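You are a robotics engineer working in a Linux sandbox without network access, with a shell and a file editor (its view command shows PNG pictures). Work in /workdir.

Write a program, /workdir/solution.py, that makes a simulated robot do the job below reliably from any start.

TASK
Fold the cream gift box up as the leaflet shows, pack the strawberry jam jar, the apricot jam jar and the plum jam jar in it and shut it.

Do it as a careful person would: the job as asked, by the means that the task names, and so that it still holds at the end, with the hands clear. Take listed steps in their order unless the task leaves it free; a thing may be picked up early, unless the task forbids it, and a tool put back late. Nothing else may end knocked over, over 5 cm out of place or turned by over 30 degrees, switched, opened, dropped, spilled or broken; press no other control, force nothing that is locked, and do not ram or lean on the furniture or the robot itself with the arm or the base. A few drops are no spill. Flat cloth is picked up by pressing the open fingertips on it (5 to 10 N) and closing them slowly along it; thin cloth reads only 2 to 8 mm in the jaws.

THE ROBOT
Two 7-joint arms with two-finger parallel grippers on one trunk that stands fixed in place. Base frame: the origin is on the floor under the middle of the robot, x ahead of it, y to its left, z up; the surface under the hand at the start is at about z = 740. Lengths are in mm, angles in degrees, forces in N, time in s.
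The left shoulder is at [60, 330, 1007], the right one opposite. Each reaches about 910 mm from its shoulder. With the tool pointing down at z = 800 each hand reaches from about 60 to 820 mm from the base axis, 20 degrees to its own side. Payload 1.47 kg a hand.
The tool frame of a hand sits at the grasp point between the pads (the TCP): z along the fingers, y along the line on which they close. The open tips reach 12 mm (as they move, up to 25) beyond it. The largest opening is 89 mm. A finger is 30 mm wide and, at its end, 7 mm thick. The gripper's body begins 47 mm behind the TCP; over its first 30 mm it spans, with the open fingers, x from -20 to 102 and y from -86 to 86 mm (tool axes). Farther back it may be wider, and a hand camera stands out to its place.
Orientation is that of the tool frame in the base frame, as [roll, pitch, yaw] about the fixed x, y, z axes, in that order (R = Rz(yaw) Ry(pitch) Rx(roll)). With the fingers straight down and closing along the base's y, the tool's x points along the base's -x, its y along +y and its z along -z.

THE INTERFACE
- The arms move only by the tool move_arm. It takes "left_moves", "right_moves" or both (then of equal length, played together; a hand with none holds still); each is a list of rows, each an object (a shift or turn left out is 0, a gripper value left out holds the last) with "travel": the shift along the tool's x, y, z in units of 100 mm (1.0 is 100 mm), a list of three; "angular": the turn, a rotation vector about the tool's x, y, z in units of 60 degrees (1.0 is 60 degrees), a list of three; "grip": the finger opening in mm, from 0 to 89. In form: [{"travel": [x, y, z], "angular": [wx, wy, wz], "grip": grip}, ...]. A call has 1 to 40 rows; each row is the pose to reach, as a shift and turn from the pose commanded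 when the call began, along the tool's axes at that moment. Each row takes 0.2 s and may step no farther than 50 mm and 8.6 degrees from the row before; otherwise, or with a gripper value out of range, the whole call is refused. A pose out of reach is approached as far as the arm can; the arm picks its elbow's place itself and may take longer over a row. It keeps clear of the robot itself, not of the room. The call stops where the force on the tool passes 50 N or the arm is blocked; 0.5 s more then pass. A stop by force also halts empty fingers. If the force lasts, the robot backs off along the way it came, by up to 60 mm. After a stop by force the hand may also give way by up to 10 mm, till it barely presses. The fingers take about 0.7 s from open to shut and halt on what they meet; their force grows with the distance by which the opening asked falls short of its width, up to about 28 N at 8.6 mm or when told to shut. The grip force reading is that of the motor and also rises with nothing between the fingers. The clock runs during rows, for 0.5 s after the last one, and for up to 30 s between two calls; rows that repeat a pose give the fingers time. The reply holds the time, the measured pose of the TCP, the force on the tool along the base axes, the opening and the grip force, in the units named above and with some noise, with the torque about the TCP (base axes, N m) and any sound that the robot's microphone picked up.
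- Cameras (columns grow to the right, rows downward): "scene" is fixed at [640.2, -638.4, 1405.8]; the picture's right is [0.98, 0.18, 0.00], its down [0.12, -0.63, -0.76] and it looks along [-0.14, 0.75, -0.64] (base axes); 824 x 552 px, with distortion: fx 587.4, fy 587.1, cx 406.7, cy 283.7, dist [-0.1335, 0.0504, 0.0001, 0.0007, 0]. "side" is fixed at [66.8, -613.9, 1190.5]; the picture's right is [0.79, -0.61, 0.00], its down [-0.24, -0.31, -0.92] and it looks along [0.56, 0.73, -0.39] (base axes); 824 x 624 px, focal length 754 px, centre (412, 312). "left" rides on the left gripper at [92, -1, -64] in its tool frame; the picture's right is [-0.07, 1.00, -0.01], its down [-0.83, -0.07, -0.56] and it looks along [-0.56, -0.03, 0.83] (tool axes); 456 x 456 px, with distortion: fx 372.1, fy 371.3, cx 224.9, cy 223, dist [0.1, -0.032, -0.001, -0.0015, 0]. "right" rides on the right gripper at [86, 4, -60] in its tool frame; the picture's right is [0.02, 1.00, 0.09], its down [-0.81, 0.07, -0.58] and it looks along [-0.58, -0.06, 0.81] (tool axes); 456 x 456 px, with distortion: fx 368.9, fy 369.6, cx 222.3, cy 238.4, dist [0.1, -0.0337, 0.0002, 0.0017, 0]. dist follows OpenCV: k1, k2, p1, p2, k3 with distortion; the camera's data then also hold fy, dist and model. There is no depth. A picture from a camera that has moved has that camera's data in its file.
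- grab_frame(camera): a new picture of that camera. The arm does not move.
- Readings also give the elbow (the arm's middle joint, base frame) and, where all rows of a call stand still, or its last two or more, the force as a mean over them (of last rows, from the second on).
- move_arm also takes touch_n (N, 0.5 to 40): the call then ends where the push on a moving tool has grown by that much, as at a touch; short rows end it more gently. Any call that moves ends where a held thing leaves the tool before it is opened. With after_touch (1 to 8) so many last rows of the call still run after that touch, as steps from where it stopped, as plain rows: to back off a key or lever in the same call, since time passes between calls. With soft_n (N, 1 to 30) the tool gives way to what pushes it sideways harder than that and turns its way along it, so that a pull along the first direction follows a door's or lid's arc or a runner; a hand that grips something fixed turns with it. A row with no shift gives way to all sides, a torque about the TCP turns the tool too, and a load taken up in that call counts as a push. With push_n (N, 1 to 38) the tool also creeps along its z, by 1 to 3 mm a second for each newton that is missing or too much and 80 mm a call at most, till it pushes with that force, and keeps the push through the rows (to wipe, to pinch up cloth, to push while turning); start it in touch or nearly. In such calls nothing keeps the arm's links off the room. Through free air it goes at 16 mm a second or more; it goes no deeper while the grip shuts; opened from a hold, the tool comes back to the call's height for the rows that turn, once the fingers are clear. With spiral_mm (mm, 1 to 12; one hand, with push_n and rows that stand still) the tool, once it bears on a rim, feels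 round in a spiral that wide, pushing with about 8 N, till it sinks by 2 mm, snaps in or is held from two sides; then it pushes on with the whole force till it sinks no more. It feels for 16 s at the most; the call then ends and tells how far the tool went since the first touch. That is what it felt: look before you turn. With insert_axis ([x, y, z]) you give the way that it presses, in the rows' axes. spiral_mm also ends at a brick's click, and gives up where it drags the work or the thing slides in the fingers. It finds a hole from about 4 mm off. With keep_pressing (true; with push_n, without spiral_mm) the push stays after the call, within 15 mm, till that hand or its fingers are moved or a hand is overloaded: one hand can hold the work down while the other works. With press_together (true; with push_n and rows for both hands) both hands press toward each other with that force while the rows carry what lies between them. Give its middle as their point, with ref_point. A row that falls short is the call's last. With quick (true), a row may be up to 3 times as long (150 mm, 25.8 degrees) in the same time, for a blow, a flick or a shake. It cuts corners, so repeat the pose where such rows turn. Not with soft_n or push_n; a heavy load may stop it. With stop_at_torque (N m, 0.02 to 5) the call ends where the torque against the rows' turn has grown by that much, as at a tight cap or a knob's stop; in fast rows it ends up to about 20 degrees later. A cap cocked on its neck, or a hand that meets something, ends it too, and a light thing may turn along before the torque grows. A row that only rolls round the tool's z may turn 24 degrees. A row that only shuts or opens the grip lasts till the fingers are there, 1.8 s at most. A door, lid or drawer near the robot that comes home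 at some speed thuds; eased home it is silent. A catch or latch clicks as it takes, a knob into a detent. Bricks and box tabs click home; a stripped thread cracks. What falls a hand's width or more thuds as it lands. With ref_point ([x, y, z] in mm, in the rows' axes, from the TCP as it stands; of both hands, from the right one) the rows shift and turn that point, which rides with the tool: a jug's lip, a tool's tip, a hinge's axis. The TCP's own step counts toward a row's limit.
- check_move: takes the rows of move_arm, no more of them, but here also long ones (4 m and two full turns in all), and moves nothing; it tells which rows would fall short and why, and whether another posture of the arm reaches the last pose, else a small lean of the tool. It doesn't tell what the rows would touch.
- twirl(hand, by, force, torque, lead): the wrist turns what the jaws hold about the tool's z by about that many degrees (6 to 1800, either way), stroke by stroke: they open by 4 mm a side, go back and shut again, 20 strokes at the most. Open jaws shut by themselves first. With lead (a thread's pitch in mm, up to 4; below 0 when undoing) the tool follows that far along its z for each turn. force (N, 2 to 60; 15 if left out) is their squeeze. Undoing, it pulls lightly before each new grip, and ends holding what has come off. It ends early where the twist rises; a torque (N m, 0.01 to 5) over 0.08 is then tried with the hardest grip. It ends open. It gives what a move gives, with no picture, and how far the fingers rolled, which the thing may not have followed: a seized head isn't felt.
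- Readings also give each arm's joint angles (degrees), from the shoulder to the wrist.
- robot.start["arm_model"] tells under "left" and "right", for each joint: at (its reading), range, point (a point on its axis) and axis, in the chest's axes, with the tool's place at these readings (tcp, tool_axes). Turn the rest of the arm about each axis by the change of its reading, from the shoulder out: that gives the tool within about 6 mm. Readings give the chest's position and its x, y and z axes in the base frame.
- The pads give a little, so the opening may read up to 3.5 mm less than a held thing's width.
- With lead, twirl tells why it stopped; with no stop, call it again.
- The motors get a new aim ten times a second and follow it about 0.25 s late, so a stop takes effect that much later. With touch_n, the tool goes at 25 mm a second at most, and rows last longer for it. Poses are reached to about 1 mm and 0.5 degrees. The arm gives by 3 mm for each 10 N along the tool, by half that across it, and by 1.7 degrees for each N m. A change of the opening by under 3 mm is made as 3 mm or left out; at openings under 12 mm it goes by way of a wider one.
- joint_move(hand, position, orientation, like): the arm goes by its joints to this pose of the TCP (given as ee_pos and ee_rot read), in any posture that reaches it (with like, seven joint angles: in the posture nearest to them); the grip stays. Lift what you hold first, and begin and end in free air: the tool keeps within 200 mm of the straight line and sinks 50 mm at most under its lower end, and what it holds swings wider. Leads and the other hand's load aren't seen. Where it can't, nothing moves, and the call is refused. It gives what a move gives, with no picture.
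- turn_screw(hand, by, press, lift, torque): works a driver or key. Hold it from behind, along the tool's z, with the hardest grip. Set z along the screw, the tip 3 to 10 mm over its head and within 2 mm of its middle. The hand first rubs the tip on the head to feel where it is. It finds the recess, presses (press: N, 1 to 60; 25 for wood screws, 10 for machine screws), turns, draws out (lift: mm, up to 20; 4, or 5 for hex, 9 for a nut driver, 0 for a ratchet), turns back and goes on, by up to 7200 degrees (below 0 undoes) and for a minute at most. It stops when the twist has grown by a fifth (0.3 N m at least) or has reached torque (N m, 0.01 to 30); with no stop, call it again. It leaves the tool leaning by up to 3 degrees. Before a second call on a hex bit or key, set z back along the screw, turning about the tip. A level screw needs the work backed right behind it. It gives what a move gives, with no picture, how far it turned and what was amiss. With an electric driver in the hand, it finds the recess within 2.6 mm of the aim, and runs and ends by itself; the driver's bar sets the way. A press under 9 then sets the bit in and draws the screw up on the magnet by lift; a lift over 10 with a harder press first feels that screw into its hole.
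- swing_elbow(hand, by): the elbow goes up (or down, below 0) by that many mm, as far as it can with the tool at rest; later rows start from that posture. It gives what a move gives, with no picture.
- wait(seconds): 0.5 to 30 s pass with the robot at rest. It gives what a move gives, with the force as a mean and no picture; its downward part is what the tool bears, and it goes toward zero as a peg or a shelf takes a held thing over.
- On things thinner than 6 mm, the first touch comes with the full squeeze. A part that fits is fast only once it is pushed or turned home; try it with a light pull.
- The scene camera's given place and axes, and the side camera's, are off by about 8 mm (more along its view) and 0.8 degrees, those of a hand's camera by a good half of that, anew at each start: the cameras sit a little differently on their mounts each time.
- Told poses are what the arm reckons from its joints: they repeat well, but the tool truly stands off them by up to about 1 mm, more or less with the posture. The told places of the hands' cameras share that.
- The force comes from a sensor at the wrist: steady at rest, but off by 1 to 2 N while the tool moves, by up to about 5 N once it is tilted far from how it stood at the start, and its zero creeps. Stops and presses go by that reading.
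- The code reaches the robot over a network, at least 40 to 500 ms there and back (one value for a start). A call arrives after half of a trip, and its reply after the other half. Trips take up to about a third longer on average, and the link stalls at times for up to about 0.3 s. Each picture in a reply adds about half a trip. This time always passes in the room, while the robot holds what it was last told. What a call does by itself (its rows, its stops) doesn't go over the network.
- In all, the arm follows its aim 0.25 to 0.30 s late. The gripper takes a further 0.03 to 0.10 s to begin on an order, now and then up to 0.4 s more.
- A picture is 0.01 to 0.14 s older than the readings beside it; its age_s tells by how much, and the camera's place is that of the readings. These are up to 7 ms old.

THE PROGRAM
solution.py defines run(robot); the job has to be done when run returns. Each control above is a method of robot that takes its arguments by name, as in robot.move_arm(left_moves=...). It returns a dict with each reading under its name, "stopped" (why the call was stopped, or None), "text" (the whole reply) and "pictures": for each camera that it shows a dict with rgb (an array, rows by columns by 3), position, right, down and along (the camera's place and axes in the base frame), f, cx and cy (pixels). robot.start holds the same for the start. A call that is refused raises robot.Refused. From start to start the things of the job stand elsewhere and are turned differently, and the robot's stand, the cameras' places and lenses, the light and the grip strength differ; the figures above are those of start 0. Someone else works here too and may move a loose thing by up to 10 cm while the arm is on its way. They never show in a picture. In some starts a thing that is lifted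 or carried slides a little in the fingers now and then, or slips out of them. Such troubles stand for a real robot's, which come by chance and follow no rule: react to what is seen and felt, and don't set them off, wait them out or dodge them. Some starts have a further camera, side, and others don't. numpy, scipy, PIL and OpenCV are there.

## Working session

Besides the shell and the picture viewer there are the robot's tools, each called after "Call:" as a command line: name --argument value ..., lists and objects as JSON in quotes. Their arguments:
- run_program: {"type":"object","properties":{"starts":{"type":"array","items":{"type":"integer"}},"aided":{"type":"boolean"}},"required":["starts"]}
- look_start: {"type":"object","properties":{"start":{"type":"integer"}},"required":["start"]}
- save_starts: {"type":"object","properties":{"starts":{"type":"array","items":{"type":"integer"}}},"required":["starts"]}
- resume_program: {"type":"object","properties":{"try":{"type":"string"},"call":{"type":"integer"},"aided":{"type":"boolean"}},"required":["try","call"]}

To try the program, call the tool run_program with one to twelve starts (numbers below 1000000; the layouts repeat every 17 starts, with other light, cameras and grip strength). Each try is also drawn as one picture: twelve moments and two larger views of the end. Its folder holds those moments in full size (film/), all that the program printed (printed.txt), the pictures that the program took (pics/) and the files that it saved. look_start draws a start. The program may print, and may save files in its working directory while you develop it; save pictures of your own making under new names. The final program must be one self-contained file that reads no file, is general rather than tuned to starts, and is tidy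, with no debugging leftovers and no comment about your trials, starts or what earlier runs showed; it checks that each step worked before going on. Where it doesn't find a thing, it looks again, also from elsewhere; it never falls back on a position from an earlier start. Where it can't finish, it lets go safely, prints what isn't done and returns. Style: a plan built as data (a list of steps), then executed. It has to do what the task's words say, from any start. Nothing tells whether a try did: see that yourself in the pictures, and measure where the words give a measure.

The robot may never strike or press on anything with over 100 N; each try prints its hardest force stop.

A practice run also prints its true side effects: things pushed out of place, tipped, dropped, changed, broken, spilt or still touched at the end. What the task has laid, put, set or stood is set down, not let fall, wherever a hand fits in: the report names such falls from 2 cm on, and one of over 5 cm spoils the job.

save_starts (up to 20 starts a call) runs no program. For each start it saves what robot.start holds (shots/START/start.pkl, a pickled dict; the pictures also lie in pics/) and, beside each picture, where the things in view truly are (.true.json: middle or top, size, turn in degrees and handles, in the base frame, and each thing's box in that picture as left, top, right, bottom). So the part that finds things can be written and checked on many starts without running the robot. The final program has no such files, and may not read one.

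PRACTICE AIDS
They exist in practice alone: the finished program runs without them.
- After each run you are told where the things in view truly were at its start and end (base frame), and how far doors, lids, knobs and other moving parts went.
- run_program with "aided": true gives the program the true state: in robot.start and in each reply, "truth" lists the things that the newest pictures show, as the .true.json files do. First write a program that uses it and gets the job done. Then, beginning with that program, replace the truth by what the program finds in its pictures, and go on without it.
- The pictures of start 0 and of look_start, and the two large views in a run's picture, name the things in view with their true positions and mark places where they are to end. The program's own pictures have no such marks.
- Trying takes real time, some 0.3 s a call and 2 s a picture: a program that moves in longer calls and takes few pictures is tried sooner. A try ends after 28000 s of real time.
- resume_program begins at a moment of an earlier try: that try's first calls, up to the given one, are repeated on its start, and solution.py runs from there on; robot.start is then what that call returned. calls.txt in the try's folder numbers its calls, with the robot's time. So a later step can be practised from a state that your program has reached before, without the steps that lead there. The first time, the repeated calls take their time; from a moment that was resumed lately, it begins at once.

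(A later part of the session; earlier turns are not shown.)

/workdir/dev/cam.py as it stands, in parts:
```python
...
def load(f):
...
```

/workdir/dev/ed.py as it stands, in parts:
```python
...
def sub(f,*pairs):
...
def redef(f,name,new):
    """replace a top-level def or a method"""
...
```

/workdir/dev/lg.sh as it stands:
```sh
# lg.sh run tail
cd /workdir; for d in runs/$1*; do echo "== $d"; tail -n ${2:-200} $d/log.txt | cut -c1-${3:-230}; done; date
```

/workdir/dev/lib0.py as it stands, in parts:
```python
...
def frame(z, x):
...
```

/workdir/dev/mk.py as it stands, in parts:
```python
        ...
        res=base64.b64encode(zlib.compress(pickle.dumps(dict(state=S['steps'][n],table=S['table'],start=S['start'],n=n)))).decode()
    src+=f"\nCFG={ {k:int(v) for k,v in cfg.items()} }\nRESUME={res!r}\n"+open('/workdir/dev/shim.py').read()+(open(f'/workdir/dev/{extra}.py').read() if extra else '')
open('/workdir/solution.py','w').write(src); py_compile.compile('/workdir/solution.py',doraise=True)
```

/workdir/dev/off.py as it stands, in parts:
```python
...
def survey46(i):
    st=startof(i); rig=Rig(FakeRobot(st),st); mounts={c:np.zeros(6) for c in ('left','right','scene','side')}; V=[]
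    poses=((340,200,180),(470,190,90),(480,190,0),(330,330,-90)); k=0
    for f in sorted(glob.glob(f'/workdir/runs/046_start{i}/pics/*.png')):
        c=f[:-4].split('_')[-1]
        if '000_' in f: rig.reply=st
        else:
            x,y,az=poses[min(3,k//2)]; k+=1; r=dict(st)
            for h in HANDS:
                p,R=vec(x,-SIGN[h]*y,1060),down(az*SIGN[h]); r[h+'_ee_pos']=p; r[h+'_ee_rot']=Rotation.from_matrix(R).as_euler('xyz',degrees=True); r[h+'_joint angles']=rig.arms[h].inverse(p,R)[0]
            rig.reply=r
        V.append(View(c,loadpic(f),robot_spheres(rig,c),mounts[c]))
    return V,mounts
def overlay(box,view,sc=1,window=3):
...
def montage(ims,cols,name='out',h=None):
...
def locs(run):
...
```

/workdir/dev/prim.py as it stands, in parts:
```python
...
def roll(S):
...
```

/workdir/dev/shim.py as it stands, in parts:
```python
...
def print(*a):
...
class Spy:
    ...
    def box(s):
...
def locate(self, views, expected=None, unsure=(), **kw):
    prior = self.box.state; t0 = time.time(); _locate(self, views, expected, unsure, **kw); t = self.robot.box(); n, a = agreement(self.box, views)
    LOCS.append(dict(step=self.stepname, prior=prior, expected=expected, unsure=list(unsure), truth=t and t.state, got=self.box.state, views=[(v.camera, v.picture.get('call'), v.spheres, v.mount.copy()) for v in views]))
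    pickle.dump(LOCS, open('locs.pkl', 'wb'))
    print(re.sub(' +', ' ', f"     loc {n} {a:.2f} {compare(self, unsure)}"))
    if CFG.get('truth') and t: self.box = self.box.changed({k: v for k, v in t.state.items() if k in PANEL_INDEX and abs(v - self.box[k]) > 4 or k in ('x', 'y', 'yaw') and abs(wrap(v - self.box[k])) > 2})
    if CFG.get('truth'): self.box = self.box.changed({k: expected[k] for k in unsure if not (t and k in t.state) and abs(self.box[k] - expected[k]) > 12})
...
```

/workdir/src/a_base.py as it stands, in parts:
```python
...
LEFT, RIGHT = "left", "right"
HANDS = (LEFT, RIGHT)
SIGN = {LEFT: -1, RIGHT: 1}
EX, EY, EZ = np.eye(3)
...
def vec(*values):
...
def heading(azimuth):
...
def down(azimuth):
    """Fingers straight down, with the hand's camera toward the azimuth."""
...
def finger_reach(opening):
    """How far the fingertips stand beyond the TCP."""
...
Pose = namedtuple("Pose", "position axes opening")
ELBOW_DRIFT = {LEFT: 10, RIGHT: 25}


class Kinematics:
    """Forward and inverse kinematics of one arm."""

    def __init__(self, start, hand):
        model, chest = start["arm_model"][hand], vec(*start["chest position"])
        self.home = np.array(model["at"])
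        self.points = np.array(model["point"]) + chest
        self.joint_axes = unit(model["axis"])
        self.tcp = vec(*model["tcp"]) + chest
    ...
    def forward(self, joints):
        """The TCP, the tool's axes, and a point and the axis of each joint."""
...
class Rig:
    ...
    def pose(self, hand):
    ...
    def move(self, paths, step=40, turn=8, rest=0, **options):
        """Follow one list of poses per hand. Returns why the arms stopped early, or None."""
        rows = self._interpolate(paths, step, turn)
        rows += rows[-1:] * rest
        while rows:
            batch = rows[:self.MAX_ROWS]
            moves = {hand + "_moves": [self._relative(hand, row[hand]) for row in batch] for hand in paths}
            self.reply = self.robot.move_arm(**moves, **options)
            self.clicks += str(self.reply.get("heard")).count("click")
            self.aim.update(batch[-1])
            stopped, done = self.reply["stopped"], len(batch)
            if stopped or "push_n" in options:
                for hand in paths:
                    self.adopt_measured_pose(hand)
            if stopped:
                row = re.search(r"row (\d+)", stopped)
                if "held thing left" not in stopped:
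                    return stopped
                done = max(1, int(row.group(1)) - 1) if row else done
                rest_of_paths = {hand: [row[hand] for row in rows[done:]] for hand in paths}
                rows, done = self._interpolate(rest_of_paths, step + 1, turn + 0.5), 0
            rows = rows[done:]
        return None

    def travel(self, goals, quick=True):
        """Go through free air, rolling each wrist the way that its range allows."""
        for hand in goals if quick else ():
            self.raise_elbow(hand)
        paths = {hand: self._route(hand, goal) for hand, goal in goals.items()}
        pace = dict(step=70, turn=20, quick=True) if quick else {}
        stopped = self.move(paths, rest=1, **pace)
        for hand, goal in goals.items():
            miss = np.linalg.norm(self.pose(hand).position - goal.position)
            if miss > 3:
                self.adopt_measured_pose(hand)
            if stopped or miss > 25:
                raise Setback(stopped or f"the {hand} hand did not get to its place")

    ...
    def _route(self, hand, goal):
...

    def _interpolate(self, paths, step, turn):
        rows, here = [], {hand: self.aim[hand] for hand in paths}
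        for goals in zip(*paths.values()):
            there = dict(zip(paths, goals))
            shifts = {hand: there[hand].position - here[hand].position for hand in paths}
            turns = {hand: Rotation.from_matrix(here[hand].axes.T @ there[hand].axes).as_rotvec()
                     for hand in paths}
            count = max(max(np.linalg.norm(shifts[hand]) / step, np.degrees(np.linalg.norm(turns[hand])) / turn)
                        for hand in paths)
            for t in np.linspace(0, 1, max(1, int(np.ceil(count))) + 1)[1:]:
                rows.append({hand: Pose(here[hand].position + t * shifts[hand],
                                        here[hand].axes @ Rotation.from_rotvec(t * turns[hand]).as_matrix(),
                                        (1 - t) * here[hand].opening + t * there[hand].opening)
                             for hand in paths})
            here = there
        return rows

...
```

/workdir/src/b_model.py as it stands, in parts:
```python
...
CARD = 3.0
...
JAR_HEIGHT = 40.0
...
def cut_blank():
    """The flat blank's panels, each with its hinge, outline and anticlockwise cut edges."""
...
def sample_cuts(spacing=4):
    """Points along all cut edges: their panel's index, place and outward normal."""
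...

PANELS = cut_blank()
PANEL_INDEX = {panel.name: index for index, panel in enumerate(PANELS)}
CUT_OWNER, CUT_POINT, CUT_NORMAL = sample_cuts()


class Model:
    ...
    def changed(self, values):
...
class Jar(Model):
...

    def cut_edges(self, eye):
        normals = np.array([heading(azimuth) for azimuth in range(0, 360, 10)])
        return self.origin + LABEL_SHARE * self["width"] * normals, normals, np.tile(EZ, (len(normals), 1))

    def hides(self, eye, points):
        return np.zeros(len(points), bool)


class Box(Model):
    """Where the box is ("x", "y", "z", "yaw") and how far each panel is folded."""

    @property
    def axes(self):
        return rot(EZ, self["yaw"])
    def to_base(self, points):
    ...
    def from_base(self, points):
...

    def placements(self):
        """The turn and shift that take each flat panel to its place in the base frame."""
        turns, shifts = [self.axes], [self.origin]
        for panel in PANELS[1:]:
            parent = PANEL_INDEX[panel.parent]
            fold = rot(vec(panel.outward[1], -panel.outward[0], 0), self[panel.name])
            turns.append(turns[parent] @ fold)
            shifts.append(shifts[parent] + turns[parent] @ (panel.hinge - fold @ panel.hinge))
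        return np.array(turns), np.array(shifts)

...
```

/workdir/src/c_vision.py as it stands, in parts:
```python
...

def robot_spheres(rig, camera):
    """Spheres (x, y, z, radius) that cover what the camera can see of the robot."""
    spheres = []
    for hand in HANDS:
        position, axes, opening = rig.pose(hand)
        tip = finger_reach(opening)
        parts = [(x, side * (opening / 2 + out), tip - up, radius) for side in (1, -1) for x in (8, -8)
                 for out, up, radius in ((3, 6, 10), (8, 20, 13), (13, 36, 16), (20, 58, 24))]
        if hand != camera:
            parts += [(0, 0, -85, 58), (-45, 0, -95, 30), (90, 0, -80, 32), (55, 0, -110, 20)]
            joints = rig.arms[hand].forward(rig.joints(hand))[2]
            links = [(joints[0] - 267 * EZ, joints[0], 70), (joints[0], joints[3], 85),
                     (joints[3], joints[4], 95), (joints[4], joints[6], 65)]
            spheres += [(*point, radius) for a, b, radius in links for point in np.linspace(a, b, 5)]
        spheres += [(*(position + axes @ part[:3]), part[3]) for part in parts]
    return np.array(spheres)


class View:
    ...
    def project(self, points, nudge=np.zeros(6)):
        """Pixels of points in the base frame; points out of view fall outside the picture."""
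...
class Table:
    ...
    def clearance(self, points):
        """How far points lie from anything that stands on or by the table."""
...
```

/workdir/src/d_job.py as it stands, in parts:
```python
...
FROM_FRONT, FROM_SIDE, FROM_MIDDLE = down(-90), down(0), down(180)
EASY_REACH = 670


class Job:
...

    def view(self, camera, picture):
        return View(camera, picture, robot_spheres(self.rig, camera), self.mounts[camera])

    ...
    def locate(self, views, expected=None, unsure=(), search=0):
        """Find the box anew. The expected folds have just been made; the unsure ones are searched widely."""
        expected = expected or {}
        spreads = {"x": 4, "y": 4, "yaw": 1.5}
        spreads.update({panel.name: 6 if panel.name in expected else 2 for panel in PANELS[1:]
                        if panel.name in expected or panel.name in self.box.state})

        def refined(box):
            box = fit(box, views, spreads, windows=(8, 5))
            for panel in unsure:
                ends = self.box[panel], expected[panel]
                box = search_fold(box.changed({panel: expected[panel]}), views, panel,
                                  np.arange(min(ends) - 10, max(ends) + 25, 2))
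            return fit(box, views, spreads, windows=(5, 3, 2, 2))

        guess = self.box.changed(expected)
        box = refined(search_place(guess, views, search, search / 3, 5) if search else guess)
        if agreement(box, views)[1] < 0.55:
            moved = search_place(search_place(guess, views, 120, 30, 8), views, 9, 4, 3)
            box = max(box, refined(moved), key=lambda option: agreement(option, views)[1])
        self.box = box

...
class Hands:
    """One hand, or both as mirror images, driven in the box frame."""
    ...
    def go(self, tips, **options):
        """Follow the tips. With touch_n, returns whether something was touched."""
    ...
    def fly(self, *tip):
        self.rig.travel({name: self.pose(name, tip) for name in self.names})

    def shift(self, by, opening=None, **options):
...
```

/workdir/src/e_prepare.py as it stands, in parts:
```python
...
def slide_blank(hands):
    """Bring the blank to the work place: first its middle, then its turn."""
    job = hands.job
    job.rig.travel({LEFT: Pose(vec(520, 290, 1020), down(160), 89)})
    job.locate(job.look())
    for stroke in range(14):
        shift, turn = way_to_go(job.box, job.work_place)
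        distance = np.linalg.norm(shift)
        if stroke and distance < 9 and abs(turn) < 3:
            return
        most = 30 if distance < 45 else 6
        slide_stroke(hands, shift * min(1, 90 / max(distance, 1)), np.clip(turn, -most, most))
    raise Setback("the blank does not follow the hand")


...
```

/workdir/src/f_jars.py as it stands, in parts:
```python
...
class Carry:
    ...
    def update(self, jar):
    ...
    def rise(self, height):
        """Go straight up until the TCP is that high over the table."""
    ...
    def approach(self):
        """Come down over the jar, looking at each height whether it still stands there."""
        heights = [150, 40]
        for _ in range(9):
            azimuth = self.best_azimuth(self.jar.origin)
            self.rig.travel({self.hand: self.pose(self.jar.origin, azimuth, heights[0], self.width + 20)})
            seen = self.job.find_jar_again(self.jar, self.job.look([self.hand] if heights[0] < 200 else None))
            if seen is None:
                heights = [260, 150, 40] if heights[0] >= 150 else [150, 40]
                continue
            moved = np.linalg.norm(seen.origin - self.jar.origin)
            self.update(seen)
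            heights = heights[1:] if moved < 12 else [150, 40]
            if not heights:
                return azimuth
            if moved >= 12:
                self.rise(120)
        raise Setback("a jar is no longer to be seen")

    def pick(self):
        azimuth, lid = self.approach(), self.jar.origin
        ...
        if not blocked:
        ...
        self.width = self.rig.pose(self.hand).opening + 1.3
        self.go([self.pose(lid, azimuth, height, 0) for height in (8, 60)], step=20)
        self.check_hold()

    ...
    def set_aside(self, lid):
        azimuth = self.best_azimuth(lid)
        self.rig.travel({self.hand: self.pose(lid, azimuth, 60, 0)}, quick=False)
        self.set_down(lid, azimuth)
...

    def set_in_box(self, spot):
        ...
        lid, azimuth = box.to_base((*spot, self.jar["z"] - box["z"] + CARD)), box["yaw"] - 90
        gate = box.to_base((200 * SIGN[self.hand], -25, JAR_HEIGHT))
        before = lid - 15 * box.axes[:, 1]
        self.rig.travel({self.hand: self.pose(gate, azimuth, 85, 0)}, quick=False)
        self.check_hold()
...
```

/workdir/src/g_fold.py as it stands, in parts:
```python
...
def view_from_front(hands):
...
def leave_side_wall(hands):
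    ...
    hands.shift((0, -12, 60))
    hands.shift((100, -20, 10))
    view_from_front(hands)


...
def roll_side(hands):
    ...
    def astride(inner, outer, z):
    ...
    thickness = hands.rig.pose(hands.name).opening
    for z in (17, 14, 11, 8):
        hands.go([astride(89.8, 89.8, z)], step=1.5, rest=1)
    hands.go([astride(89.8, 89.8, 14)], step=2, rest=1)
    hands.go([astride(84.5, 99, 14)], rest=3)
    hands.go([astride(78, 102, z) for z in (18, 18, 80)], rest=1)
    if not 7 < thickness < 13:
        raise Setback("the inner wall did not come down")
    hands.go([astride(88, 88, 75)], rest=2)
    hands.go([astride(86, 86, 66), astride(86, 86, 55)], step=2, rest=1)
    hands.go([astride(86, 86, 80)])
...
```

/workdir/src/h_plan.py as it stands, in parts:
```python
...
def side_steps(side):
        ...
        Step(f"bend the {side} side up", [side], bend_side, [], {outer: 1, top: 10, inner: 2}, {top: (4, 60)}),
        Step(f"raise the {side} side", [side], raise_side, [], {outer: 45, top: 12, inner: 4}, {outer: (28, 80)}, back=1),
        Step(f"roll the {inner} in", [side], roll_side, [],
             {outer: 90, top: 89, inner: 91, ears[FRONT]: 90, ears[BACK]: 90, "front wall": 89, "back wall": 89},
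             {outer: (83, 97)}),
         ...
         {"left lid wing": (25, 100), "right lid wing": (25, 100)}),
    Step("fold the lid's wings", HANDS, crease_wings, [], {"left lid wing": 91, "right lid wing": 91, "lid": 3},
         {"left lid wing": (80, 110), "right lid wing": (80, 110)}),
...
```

View /workdir/runs/059_start0/film.png

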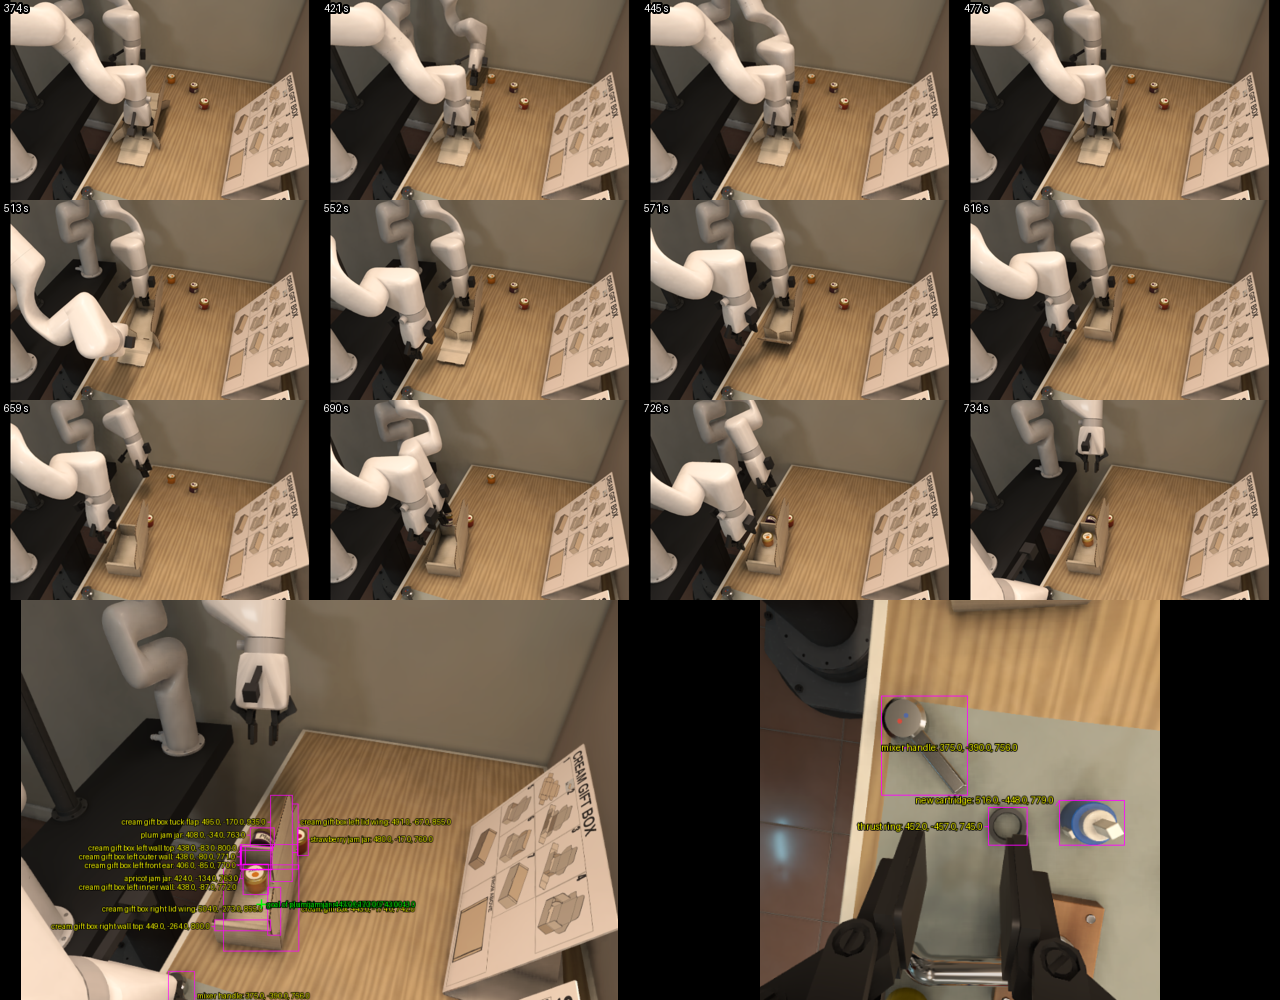

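```bash
cd /workdir && cat > /tmp/e.py <<'EOF'
import sys; sys.path.insert(0,'/workdir/dev')
from ed import *
sub('a_base','''ELBOW_DRIFT = {LEFT: 10, RIGHT: 25}
''','''ELBOW_DRIFT = {LEFT: 10, RIGHT: 25}
HAND_BODY = [(0, 0, -85, 58), (-45, 0, -95, 30), (90, 0, -80, 32), (55, 0, -110, 20), (0, 0, -150, 45), (0, 0, -210, 45)]


def hand_spheres(pose, extra=HAND_BODY):
    """Spheres (x, y, z, radius) that cover a hand's fingers, and more that are given in the tool frame."""
    tip = finger_reach(pose.opening)
    parts = np.array([(x, side * (pose.opening / 2 + out), tip - up, radius) for side in (1, -1) for x in (8, -8)
                      for out, up, radius in ((3, 6, 10), (8, 20, 13), (13, 36, 16), (20, 58, 24))] + extra)
    return np.column_stack([pose.position + parts[:, :3] @ pose.axes.T, parts[:, 3]])
''','_interpolate(paths, step, turn)','interpolate(paths, step, turn)','_interpolate(rest_of','interpolate(rest_of','def _interpolate','def interpolate')
sub('a_base','''    def travel(self, goals, quick=True):
        """Go through free air, rolling each wrist the way that its range allows."""''','''    def travel(self, goals, quick=True, detour=lambda hand, path: path):
        """Go through free air, rolling each wrist the way that its range allows."""''',
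'''        paths = {hand: self._route(hand, goal) for hand, goal in goals.items()}
''','''        paths = {hand: detour(hand, self._route(hand, goal)) for hand, goal in goals.items()}
        count = max(map(len, paths.values()))
        paths = {hand: path + path[-1:] * (count - len(path)) for hand, path in paths.items()}
''')
redef('c_vision','robot_spheres','''
def robot_spheres(rig, camera):
    """Spheres that cover what the camera can see of the robot."""
    spheres = []
    for hand in HANDS:
        spheres += list(hand_spheres(rig.pose(hand), [] if hand == camera else HAND_BODY))
        if hand != camera:
            joints = rig.arms[hand].forward(rig.joints(hand))[2]
            links = [(joints[0] - 267 * EZ, joints[0], 70), (joints[0], joints[3], 85),
                     (joints[3], joints[4], 95), (joints[4], joints[6], 65)]
            spheres += [(*point, radius) for a, b, radius in links for point in np.linspace(a, b, 5)]
    return np.array(spheres)
''')
sub('b_model','''PANELS = cut_blank()
''','''def sample_faces():
    """Points spread over all panels: their panel's index and place."""
    samples = [(index, *(centre + size * (point - centre)), CARD / 2)
               for index, panel in enumerate(PANELS) for centre in [panel.outline.mean(axis=0)]
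               for a, b in zip(panel.outline, np.roll(panel.outline, 1, axis=0)) for size in (1, 0.7, 0.35)
               for point in np.linspace(a, b, 1 + int(size * np.linalg.norm(b - a) / 10), endpoint=False)]
    return np.array(samples)[:, 0].astype(int), np.array(samples)[:, 1:]


PANELS = cut_blank()
''','''CUT_OWNER, CUT_POINT, CUT_NORMAL = sample_cuts()
''','''CUT_OWNER, CUT_POINT, CUT_NORMAL = sample_cuts()
FACE_OWNER, FACE_POINT = sample_faces()
''','''        return np.zeros(len(points), bool)


class Box''','''        return np.zeros(len(points), bool)

    def surface(self):
        return self.origin + [self["width"] / 2 * heading(azimuth) - drop * EZ
                              for azimuth in range(0, 360, 30) for drop in (0, 15, 30)]


class Box''','''    def cut_edges(self, eye):
        """Points of the cut''','''    def surface(self):
        turns, shifts = self.placements()
        return np.einsum("nij,nj->ni", turns[FACE_OWNER], FACE_POINT) + shifts[FACE_OWNER]

    def cut_edges(self, eye):
        """Points of the cut''')
sub('d_job','''EASY_REACH = 670
''','''EASY_REACH = 670
BERTH = 18
''','''    def view(self, camera, picture):''','''    def travel(self, goals, load=None):
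        """Take the hands to their goals, over or round the box and the jars. One of these may be the load."""
        things = cKDTree(np.vstack([thing.surface() for thing in (self.box, *self.jars, *self.packed) if thing is not load]))
        body = HAND_BODY + ([(0, 0, 26, 28)] if load else [])

        def cost(hand, path):
            poses = [row[hand] for row in self.rig.interpolate({hand: [self.rig.aim[hand]] + path}, 15, 12)]
            spheres = np.array([hand_spheres(pose, body) for pose in poses])
            centres, radii = (spheres[1:, :, :3] + spheres[:-1, :, :3]) / 2, spheres[0, :, 3]
            crowding = (np.maximum(BERTH + radii - things.query(centres, distance_upper_bound=80)[0], 0) ** 2
                        + 0.1 * np.maximum(radii - self.table.clearance(centres), 0) ** 2)
            return np.sum(np.max((crowding + 3) * np.linalg.norm(np.diff(spheres, axis=0), axis=2), axis=1))

        def detour(hand, path):
            options = [self._bent_path(hand, path, height, aside)
                       for height in (0, 100, 140, 190, 270) for aside in (-500, 210, 250, 290)]
            return min([path] + [option for option in options if option], key=lambda option: cost(hand, option))

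        self.rig.travel(goals, load is None, detour)

    def _bent_path(self, hand, path, height, aside):
        """The path with its middle part at least that high and that far to the hand's side of the box."""
        start, goal, side = self.rig.aim[hand], path[-1], vec(SIGN[hand], 1, 1)
        a, b = (self.box.to_base(side * np.maximum(side * self.box.from_base(end.position), (aside, -np.inf, height)))
                for end in (start, goal))
        if np.allclose([a, b], [start.position, goal.position], atol=5):
            return None
        middle = [pose._replace(position=point) for pose, point in zip([start] + path, np.linspace(a, b, len(path) + 1))]
        return middle[:1] + middle + middle[-1:] + [goal]

    def view(self, camera, picture):''','self.rig.travel({name: self.pose(name, tip)','self.job.travel({name: self.pose(name, tip)')
sub('e_prepare','job.rig.travel({LEFT: Pose(vec(520','job.travel({LEFT: Pose(vec(520')
sub('f_jars','self.rig.travel({self.hand: self.pose(self.jar.origin','self.job.travel({self.hand: self.pose(self.jar.origin',
'''            if moved >= 12:
                self.rise(120)
''','','for height in (8, 60)]','for height in (8, 20)]',
'self.rig.travel({self.hand: self.pose(lid, azimuth, 60, 0)}, quick=False)','self.job.travel({self.hand: self.pose(lid, azimuth, 20, 0)}, self.jar)',
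'self.rig.travel({self.hand: self.pose(gate, azimuth, 85, 0)}, quick=False)','self.job.travel({self.hand: self.pose(gate, azimuth, 75, 0)}, self.jar)',
'(200 * SIGN[self.hand], -25, JAR_HEIGHT)','(210 * SIGN[self.hand], -15, JAR_HEIGHT)')
sub('g_fold','''    for z in (17, 14, 11, 8):
        hands.go([astride(89.8, 89.8, z)], step=1.5, rest=1)
    hands.go([astride(89.8, 89.8, 14)], step=2, rest=1)
    hands.go([astride(84.5, 99, 14)], rest=3)
    hands.go([astride(78, 102, z) for z in (18, 18, 80)], rest=1)
''','''    hands.go([astride(89.8, 89.8, z) for z in (6, 6, 6, 14)], step=1.5, rest=1)
    hands.go([astride(84.5, 99, 14)] * 5 + [astride(78, 102, z) for z in (18, 18, 80)], rest=1)
''','astride(86, 86, 66), astride(86, 86, 55)]','astride(87, 87, 66), astride(87, 87, 49)]',
'''    hands.shift((100, -20, 10))
    view_from_front(hands)
''','''    Hands(hands.job, *HANDS).fly((250, -60, 170), down(-70), 60)
''')
EOF
python3 /tmp/e.py && python3 dev/names.py | grep -v "unused local"; python3 dev/mk.py truth=1 halt=1 resume=059_start0:341
```

```text
unused {'TRIES'}
unused methods []
long lines [670, 854, 1541]
resume /workdir/runs/059_start0 call 341 step 25
```

Call:
resume_program --try "runs/059_start0" --call 341 --aided true

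```text
start 0: the program ran to its end; ended at 788 s after 126 calls; force stops 0; side effects: none; picture: runs/060_start0/film.png
truly, at the start (base frame, mm): cream gift box middle [449.0, -71.0, 742.0], turned -92.0 degrees; strawberry jam jar middle [682.0, 112.0, 760.0], turned -90.0 degrees; cream gift box inside top [453.0, -71.0, 743.0], turned -92.0 degrees; apricot jam jar middle [536.0, 233.0, 760.0], turned -123.0 degrees; plum jam jar middle [613.0, 230.0, 760.0], turned 74.0 degrees; cream gift box right outer wall middle [444.0, -194.0, 742.0], turned to -0.0 degrees (shut 90.0, open 0.0); cream gift box right wall top middle [443.0, -226.0, 742.0], turned to 0.0 degrees (shut 90.0, open 0.0); cream gift box right front ear middle [360.0, -183.0, 742.0], turned to -0.0 degrees (shut 90.0, open 0.0); cream gift box right back ear middle [528.0, -189.0, 742.0], turned to 0.0 degrees (shut 90.0, open 0.0); cream gift box front wall middle [364.0, -68.0, 742.0], turned to 0.0 degrees (shut 90.0, open 0.0); cream gift box back wall middle [534.0, -75.0, 742.0], turned to -0.0 degrees (shut 90.0, open 0.0); cream gift box right inner wall middle [441.0, -258.0, 742.0], turned to 0.0 degrees (shut 90.0, open 0.0); cream gift box right lid wing middle [615.0, -181.0, 742.0], turned to 0.0 degrees (shut 90.0, open 0.0); cream gift box lid middle [618.0, -78.0, 742.0], turned to -0.0 degrees (shut 90.0, open 0.0); cream gift box left outer wall middle [454.0, 51.0, 742.0], turned to -0.0 degrees (shut 90.0, open 0.0); cream gift box left front ear middle [369.0, 47.0, 742.0], turned to -0.0 degrees (shut 90.0, open 0.0)
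truly, at the end (base frame, mm): cream gift box middle [461.0, -13.0, 742.0], turned -90.0 degrees; strawberry jam jar middle [481.0, -12.0, 763.0], turned -118.0 degrees; cream gift box inside top [465.0, -13.0, 743.0], turned -90.0 degrees; apricot jam jar middle [439.0, 21.0, 763.0], turned -155.0 degrees; plum jam jar middle [439.0, -48.0, 763.0], turned 40.0 degrees; cream gift box tuck flap middle [520.0, -13.0, 935.0], turned to 1.0 degrees (shut 90.0, open 0.0); cream gift box lid middle [519.0, -13.0, 855.0], turned to -0.8 degrees (shut 90.0, open 0.0); cream gift box left lid wing middle [498.0, 68.0, 856.0], turned to 90.4 degrees (shut 90.0, open 0.0); cream gift box right lid wing middle [498.0, -96.0, 856.0], turned to 89.5 degrees (shut 90.0, open 0.0); cream gift box left wall top middle [461.0, 77.0, 800.0], turned to 80.3 degrees (shut 90.0, open 0.0); cream gift box left front ear middle [429.0, 77.0, 770.0], turned to 89.5 degrees (shut 90.0, open 0.0); cream gift box left outer wall middle [461.0, 80.0, 771.0], turned to 89.6 degrees (shut 90.0, open 0.0); cream gift box left inner wall middle [461.0, 73.0, 772.0], turned to 98.9 degrees (shut 90.0, open 0.0); cream gift box back wall middle [518.0, -13.0, 771.0], turned to 89.7 degrees (shut 90.0, open 0.0); cream gift box right wall top middle [461.0, -104.0, 800.0], turned to 90.4 degrees (shut 90.0, open 0.0); cream gift box right back ear middle [493.0, -104.0, 769.0], turned to 89.5 degrees (shut 90.0, open 0.0)
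truly, parts that move: cream gift box right outer wall turns from 90 (shut) to 0 (open) degrees: -0 at the start, -0 to 90.5 on the way, 89.5 at the end; cream gift box right wall top turns from 90 (shut) to 0 (open) degrees: 0 at the start, 0 to 99.3 on the way, 90.4 at the end; cream gift box right front ear turns from 90 (shut) to 0 (open) degrees: -0 at the start, -40.3 to 158.9 on the way, 89.5 at the end; cream gift box right back ear turns from 90 (shut) to 0 (open) degrees: 0 at the start, -41.9 to 156.5 on the way, 89.5 at the end; cream gift box front wall turns from 90 (shut) to 0 (open) degrees: 0 at the start, 0 to 89.4 on the way, 89.4 at the end; cream gift box back wall turns from 90 (shut) to 0 (open) degrees: -0 at the start, -0 to 90.1 on the way, 89.7 at the end; cream gift box right inner wall turns from 90 (shut) to 0 (open) degrees: 0 at the start, 0 to 109.1 on the way, 88.9 at the end; cream gift box right lid wing turns from 90 (shut) to 0 (open) degrees: 0 at the start, -2.4 to 169.6 on the way, 89.5 at the end
```

```bash
cd /workdir && sh dev/lg.sh 060
```

```text
== runs/060_start0
25 [341] t=572 roll the right inner wall in
   !! 347 heard click, click
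 loc 254 0.82 err[ 1. -0.9 0.1 -0.4] row=90(90)
26 [357] t=613 let go of the left wall
 loc 400 0.72 err[ 0.6 0.5 0.1 -0.1] 
27 [365] t=625 pack the first jar
 loc 374 0.76 err[ 0.8 0.7 0.1 -0.1] lfe=84(90)
28 [388] t=663 pack the second jar
 loc 369 0.74 err[ 0.8 0.4 0.1 -0.1] 
29 [410] t=695 pack the third jar
 loc 358 0.74 err[ 0.9 0.6 0.1 -0.2] 
30 [432] t=726 bend the lid's wings
   !! elbow 434 [20.9, 351.0, 1300.9]
 loc 371 0.68 err[ 0.3 -0. 0.1 -0. ] llw=47(48) rlw=47(48)
31 [445] t=749 fold the lid's wings
 loc 434 0.65 err[ 0.3 -0.2 0.1 -0. ] l=7(-1) tf=6(1) llw=89(90) rlw=90(90)
32 [458] t=773 bend the tuck flap
   SETBACK the fingers found nothing to touch
HALT
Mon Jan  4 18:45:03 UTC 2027
```

```bash
cd /workdir/dev && cat > ov.py <<'EOF'
"""ov.py run index [got,truth] [cams] [size] : crops round the box"""
from off import *
def crop(box,v,size):
    px=v.project(box.surface()); px=px[np.all((px>0)&(px<v.rgb.shape[1::-1]),axis=1)]
    if not len(px): return np.zeros((size,size,3),np.uint8)
    lo,hi=px.min(0)-12,px.max(0)+12; w=min(max(hi-lo),v.rgb.shape[0]); sc=size/w; im=overlay(box,v,sc)
    x,y=np.clip(((lo+hi)/2-w/2)*sc,0,np.maximum(0,vec(*im.shape[1::-1])-size)).astype(int); return im[y:y+size,x:x+size]
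if __name__=='__main__':
    L=list(locs(sys.argv[1])); which=(sys.argv[3:] or ['got'])[0]; cams=(sys.argv[4:] or ['scene,side,left,right'])[0].split(','); size=int((sys.argv[5:] or [400])[0]); ims=[]
    for i in sys.argv[2].split(','):
        l=L[int(i)]; print(l['step']); V=[v for c in cams for v in l['V']() if v.camera==c]
        ims+=[crop(Box({**l['got'],**({k:x for k,x in l['truth'].items() if k in PANEL_INDEX} if w=='truth' else {})}),v,size) for w in which.split(',') for v in V]
    montage(ims,min(len(ims),1600//size if len(ims)!=4 or size<=400 else 2))
EOF
python3 ov.py 060 6 truth scene,side,left,right 520
```

```text
fold the lid's wings
```

View /workdir/dev/v/out.png

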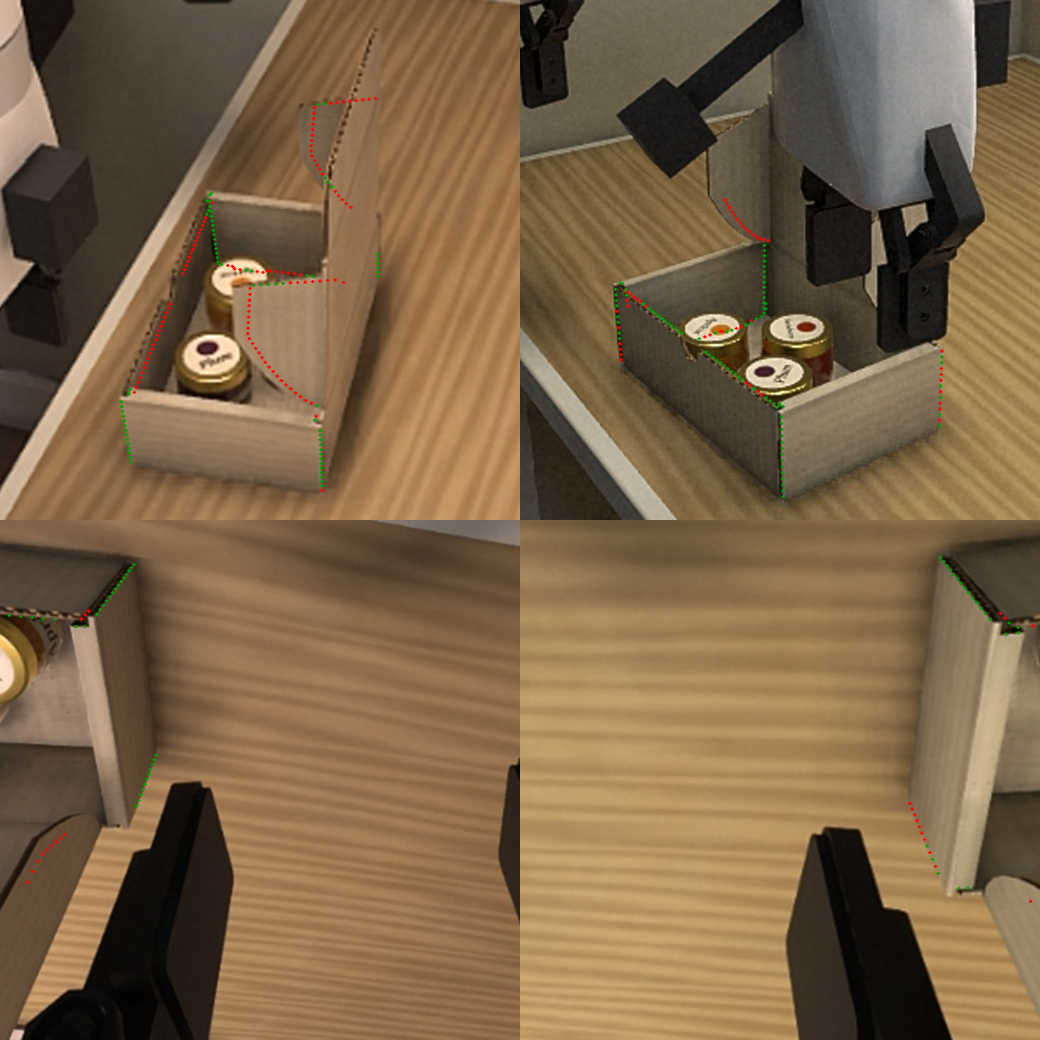

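```bash
cd /workdir && grep -E "^ \[4(59|6[0-4])\]" runs/060_start0/detail.txt | cut -d'|' -f3; cd dev; python3 -c "
from off import *
for l in list(locs('060'))[-3:]: print({k:round(v) for k,v in l['got'].items()})"; sed -n 171,260p prim.py; grep -h -i "flap" ../runs/04[0-5]*/log.txt | cut -c1-200 | head -20
```

```text
*r [149.9 -39.6 244.5] F[-0.8 -0.1 0.2] g0.0 fw=89 lfe=90 liw=99 llw=90 low=90 lwt=80 rfe=90 rlw=90 row=90 rwt=90 @461,-13,740/-90.0/0
*r [ 1.1 76.9 240.5] F[-0.5 0.5 0.2] g0.0 bw=90 fw=89 lfe=90 liw=99 llw=90 low=90 lwt=80 rlw=90 row=90 rwt=90 @461,-13,740/-90.0/0
*r [ -0.2 77.5 221.4] F[-0.4 0.1 0.3] g0.0 bw=90 fw=89 lfe=90 liw=99 llw=90 low=90 lwt=80 rlw=90 row=90 rwt=90 @461,-13,740/-90.0/0
*r [ -0.3 77.4 211.9] F[-0.6 0.2 0.6] g0.0 bw=90 fw=89 lfe=90 liw=99 llw=90 low=90 lwt=80 rlw=90 row=90 rwt=90 @461,-13,740/-90.0/0
 r [ -0.3 77.5 212.2] F[-0.6 0.1 0.4] g0.0 bw=90 fw=89 lfe=90 liw=99 llw=90 low=90 lwt=80 rlw=90 row=90 rwt=90 @461,-13,740/-90.0/0
{'x': 461, 'y': -15, 'z': 740, 'yaw': -90, 'right back ear': 90, 'back wall': 89, 'right front ear': 90, 'front wall': 93, 'lid': -1, 'tuck flap': 0, 'left back ear': 90, 'left front ear': 90, 'left outer wall': 89, 'left wall top': 83, 'left inner wall': 95, 'right outer wall': 90, 'right wall top': 90, 'right inner wall': 91}
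{'x': 459, 'y': -16, 'z': 740, 'yaw': -90, 'right back ear': 90, 'back wall': 90, 'right front ear': 90, 'front wall': 94, 'lid': 0, 'tuck flap': 1, 'left back ear': 90, 'left front ear': 90, 'left outer wall': 91, 'left wall top': 83, 'left inner wall': 96, 'right outer wall': 90, 'right wall top': 90, 'right inner wall': 91, 'left lid wing': 47, 'right lid wing': 47}
{'x': 461, 'y': -13, 'z': 740, 'yaw': -90, 'right back ear': 90, 'back wall': 86, 'right front ear': 90, 'front wall': 93, 'lid': 7, 'tuck flap': 6, 'left back ear': 90, 'left front ear': 90, 'left outer wall': 90, 'left wall top': 83, 'left inner wall': 95, 'right outer wall': 90, 'right wall top': 90, 'right inner wall': 91, 'left lid wing': 89, 'right lid wing': 90}
def fold_wing(S):
    R=lean(down(0),0,55); z=128
    def P(x,y,yb=0):
        g=max(0,yb-y); return ((x,y,z),R,g,(-16,g/2,0))
    S.fly(*P(200,95))
    AR=lambda a,r,yb:P(82.5+r*cosd(a),57.5-r*sind(a),yb)
    S.go([P(150,95),P(114,95),P(114,75),P(114,58),P(110,46),P(101,34,50),P(88,25,64),AR(100,35,66)],step=12,tag='wing 100')
    S.go([AR(120,35,65),AR(140,34,63),AR(160,33,61),P(50,52,60)],step=6,hold=2,tag='wing flat')
    S.go([AR(150,33,62),AR(120,35,66),AR(95,40,68),P(82,0,70),P(90,-2,70),P(190,-2,70)],step=15,tag='wing rel')
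def pinch_side(S):
    R=lean(FR,-90,30)
    S.fly((170,-30,85),R,26)
    S.go([((90,-20,85),R,26),((89.8,-8,50),R,26),((89.8,-8,30),R,26)])
    S.go([((89.8,-8,30),R,0)]); S.rel((0,0,-2),step=1,hold=1); st(S.b,S.B,'pinched')
def unpinch(S):
    S.rel((0,0,2),26,hold=3); S.rel((0,-12,55)); S.rel((120,-20,0))
def both(SS,w,tag=None,**kw):
    b=SS[0].b; ok=b.go(**{S.h:[S.W(*x) for x in w] for S in SS},**kw)
    if tag is not None: st(b,SS[0].B,tag)
    if not ok or any('out of reach' in k for k in b.last): print(b.last['text'][-300:]); raise SystemExit
def fly2(SS,*x): fly(SS[0].b,**{S.h:[S.W(*x)] for S in SS},step=70,turn=20,quick=True)
def wings(SS,y=54):
    R=lean(down(180),0,22); p=A(116,y,128)
    fly2(SS,(150,y,200),R,30)
    both(SS,[(p,R,30)]); both(SS,[(p,R,0)],tag='pinched')
    Q=lambda a:about(p,R,(82,y,0),[0,0,-1],a)
    both(SS,[Q(a) for a in range(8,97,8)],tag='turned')
    p1,R1=Q(50)
    both(SS,[Q(a) for a in range(90,49,-8)]+[(p1,R1,30)]*3+[(p1-R1[:,2]*45,R1,30)],tag='let go')
    R=lean(down(180),0,55); z=126
    def P(x,yf,yb=0):
        g=max(0,yb-yf); return ((x,yf,z),R,g,(16,-g/2,0))
    AR=lambda a,r,yb:P(82.5+r*cosd(a),y+2-r*sind(a),yb)
    fly2(SS,*P(150,25,70))
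    both(SS,[P(125,27,70),AR(50,38,68),AR(75,37,68),AR(100,35,66)],step=10,tag='100')
    both(SS,[AR(120,35,65),AR(140,34,63),AR(160,33,61),P(50,52,60)],step=6,hold=2,tag='flat')
    both(SS,[AR(150,33,62),AR(120,35,66),AR(95,40,68),P(110,14,70),P(190,14,70)],step=15,tag='wing rel')
def kink_flap(S,al=3):
    R=down(-90-20); P=lambda y,z:((0,y,z),R,0)
    y0=two_link(al,0,51)[0]
    S.fly((100,-10,245),R,0)
    S.go([P(y0,235),P(y0,224)]); S.go([P(y0,210)],step=1.5,touch_n=2,tag='touch'); dz=S.tip()[2]-two_link(al,0,51)[1]
    E=lambda a,ph:P(*(two_link(a,ph,51)+A(0,dz)))
    S.go([E(al+3,15),E(al+6,30),E(al+8,45)],step=5,tag='45')
    S.go([E(al+10,60),E(al+12,75),E(al+13,88)],step=7,tag='88')
    S.go([E(al+10,70),E(al+7,50)]); S.rel((0,0,30)); st(S.b,S.B,'rel')
def backstop(S,x=55):
    R=lean(down(42),42,50)
    S.fly((150,95,90),R,0)
    S.go([((x+20,95,45),R,0),((x,85,37),R,0)])
    S.go([((x,64,37),R,0)],step=3,tag='backstop')
def close_lid(S,x=0,cam=180):
    def V(al,ph,clear=0,rho=32,a=34):
        f=two_link(al,ph,rho); k=two_link(al,0,-a)+clear*A(cosd(al),sind(al)); d=k-f
        lam=np.degrees(np.arctan2(d[1],d[0])); g=np.linalg.norm(d)
        if lam<-18: lam,g=-18,52
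        return ((x,f[0],f[1]),lean(down(cam),-90,lam),g,(0,g/2*(-1 if cam else 1),0))
    p,R,g,o=V(0,46,rho=29)
    S.fly((x,p[1],230),R,g,o)
    S.go([V(0,48,rho=29),V(8,60,rho=30),V(18,72,rho=31),V(32,84)],step=10,tag='32/84')
    for al,ph,c in ((42,94,-1),(52,106,-1),(58,115,-1),(64,118,-1),(70,115,-1),(74,106,0)):
        S.go([V(al,ph,c)],step=5,hold=1,tag=f'{al}/{ph}')
    K=lambda al,lam,g:((x,*two_link(al,0,-34)),lean(down(cam),-90,lam),g,(0,g/2*(1 if cam else -1),0))
    for a in ((76,20,48),(80,6,48),(86,-5,48),(91,-8,48)): S.go([K(*a)],step=4,hold=1,tag=a)
    S.rel((0,0,40),step=10,hold=3); st(S.b,S.B,'let go')
```

```bash
cd /workdir && cat > /tmp/e.py <<'EOF'
import sys; sys.path.insert(0,'/workdir/dev')
from ed import *
s=open('dev/shim.py').read()
s=s.replace("if k in PANEL_INDEX and abs(v - self.box[k]) > 4 or","if k in unsure and abs(v - self.box[k]) > 6 or")
open('dev/shim.py','w').write(s)
sub('d_job','''        spreads.update({panel.name: 6 if panel.name in expected else 2 for panel in PANELS[1:]
                        if panel.name in expected or panel.name in self.box.state})
''','''        guess = self.box.changed(expected)
        spreads.update({panel: 6 if panel in expected else 2 for panel in [*guess.loose_panels(), *unsure]})
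''','''        guess = self.box.changed(expected)
        box = refined''','''        box = refined''')
sub('b_model','''    def placements(self):''','''    def loose_panels(self):
        """The bent panels that the rolled side walls do not hold fast."""
        rolled = [side for side in HANDS if self[f"{side} inner wall"] > 85]
        fast = [f"{side} {part}" for side in rolled
                for part in ("outer wall", "wall top", "inner wall", "front ear", "back ear")]
        fast += ["front wall", "back wall"] * (len(rolled) == 2)
        return [name for name in PANEL_INDEX if name in self.state and name not in fast]

    def placements(self):''')
sub('h_plan','"front wall": 89, "back wall": 89}','"front wall": 89.5, "back wall": 89.5}','"right lid wing": 91, "lid": 3}','"right lid wing": 91, "lid": 0}','{outer: 45, top: 12, inner: 4}','{outer: 40, top: 15, inner: 3}')
EOF
python3 /tmp/e.py && python3 dev/mk.py truth=1 halt=1 resume=059_start0:341
```

```text
resume /workdir/runs/059_start0 call 341 step 25
```

Call:
resume_program --try "runs/059_start0" --call 341 --aided true

```text
start 0: the program ran to its end; ended at 852 s after 169 calls; force stops 0; side effects: none; picture: runs/061_start0/film.png
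truly, at the start (base frame, mm): cream gift box middle [449.0, -71.0, 742.0], turned -92.0 degrees; strawberry jam jar middle [682.0, 112.0, 760.0], turned -90.0 degrees; cream gift box inside top [453.0, -71.0, 743.0], turned -92.0 degrees; apricot jam jar middle [536.0, 233.0, 760.0], turned -123.0 degrees; plum jam jar middle [613.0, 230.0, 760.0], turned 74.0 degrees; cream gift box right outer wall middle [444.0, -194.0, 742.0], turned to -0.0 degrees (shut 90.0, open 0.0); cream gift box right wall top middle [443.0, -226.0, 742.0], turned to 0.0 degrees (shut 90.0, open 0.0); cream gift box right front ear middle [360.0, -183.0, 742.0], turned to -0.0 degrees (shut 90.0, open 0.0); cream gift box right back ear middle [528.0, -189.0, 742.0], turned to 0.0 degrees (shut 90.0, open 0.0); cream gift box front wall middle [364.0, -68.0, 742.0], turned to 0.0 degrees (shut 90.0, open 0.0); cream gift box back wall middle [534.0, -75.0, 742.0], turned to -0.0 degrees (shut 90.0, open 0.0); cream gift box right inner wall middle [441.0, -258.0, 742.0], turned to 0.0 degrees (shut 90.0, open 0.0); cream gift box right lid wing middle [615.0, -181.0, 742.0], turned to 0.0 degrees (shut 90.0, open 0.0); cream gift box lid middle [618.0, -78.0, 742.0], turned to -0.0 degrees (shut 90.0, open 0.0); cream gift box left outer wall middle [454.0, 51.0, 742.0], turned to -0.0 degrees (shut 90.0, open 0.0); cream gift box left front ear middle [369.0, 47.0, 742.0], turned to -0.0 degrees (shut 90.0, open 0.0)
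truly, at the end (base frame, mm): cream gift box middle [462.0, -14.0, 742.0], turned -90.0 degrees; cream gift box right wall top middle [462.0, -104.0, 800.0], turned to 91.5 degrees (shut 90.0, open 0.0); cream gift box right front ear middle [430.0, -104.0, 770.0], turned to 89.5 degrees (shut 90.0, open 0.0); cream gift box right lid wing middle [462.0, -96.0, 777.0], turned to 91.0 degrees (shut 90.0, open 0.0); cream gift box right outer wall middle [462.0, -108.0, 771.0], turned to 89.5 degrees (shut 90.0, open 0.0); cream gift box right inner wall middle [462.0, -100.0, 771.0], turned to 87.8 degrees (shut 90.0, open 0.0); cream gift box left wall top middle [462.0, 76.0, 800.0], turned to 80.2 degrees (shut 90.0, open 0.0); cream gift box lid middle [463.0, -14.0, 799.0], turned to 90.0 degrees (shut 90.0, open 0.0); cream gift box tuck flap middle [408.0, -14.0, 772.0], turned to 89.6 degrees (shut 90.0, open 0.0); cream gift box front wall middle [405.0, -14.0, 770.0], turned to 89.4 degrees (shut 90.0, open 0.0); cream gift box left outer wall middle [462.0, 79.0, 771.0], turned to 89.6 degrees (shut 90.0, open 0.0); cream gift box left lid wing middle [462.0, 68.0, 777.0], turned to 90.0 degrees (shut 90.0, open 0.0); cream gift box left inner wall middle [462.0, 72.0, 772.0], turned to 99.0 degrees (shut 90.0, open 0.0); cream gift box back wall middle [518.0, -14.0, 771.0], turned to 91.0 degrees (shut 90.0, open 0.0); mixer handle middle [375.0, -390.0, 756.0], turned 42.0 degrees; new cartridge middle [516.0, -448.0, 779.0], turned -57.0 degrees
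truly, parts that move: cream gift box right outer wall turns from 90 (shut) to 0 (open) degrees: -0 at the start, -0 to 90.4 on the way, 89.5 at the end; cream gift box right wall top turns from 90 (shut) to 0 (open) degrees: 0 at the start, 0 to 99.2 on the way, 91.5 at the end; cream gift box right front ear turns from 90 (shut) to 0 (open) degrees: -0 at the start, -0 to 90 on the way, 89.5 at the end; cream gift box right back ear turns from 90 (shut) to 0 (open) degrees: 0 at the start, 0 to 90 on the way, 89.5 at the end; cream gift box front wall turns from 90 (shut) to 0 (open) degrees: 0 at the start, 0 to 90 on the way, 89.4 at the end; cream gift box back wall turns from 90 (shut) to 0 (open) degrees: -0 at the start, -0 to 91.3 on the way, 91 at the end; cream gift box right inner wall turns from 90 (shut) to 0 (open) degrees: 0 at the start, 0 to 109.3 on the way, 87.8 at the end; cream gift box right lid wing turns from 90 (shut) to 0 (open) degrees: 0 at the start, -1.4 to 172 on the way, 91 at the end
```

```bash
cd /workdir && sh dev/lg.sh 061 16
```

```text
== runs/061_start0
29 [410] t=690 pack the third jar
 loc 399 0.70 err[ 1.1 0.4 0.1 -0.2] 
30 [432] t=720 bend the lid's wings
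   !! elbow 434 [20.9, 353.2, 1301.0]
 loc 383 0.69 err[ 0.3 -0.4 0.1 -0.2] llw=48(48) rlw=48(48)
31 [445] t=744 fold the lid's wings
 loc 421 0.67 err[ 0.5 0.2 0.1 -0.3] llw=90(90) rlw=91(91)
32 [458] t=767 bend the tuck flap
 loc 673 0.75 err[ 0.4 0.2 0.1 -0.3] tf=42(44)
33 [473] t=794 back the box
 loc 628 0.72 err[ 0.5 0.4 0.1 -0.3] 
34 [482] t=806 shut the lid
 loc 296 0.67 err[ 1.5 -0.2 0.1 -0.5] l=91(90) tf=83(90)
35 [502] t=840 take the hands away
 loc 343 0.71 err[ 1.1 -0.2 0.1 -0.2] l=90(90) tf=84(90)
END
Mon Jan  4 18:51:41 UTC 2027
```

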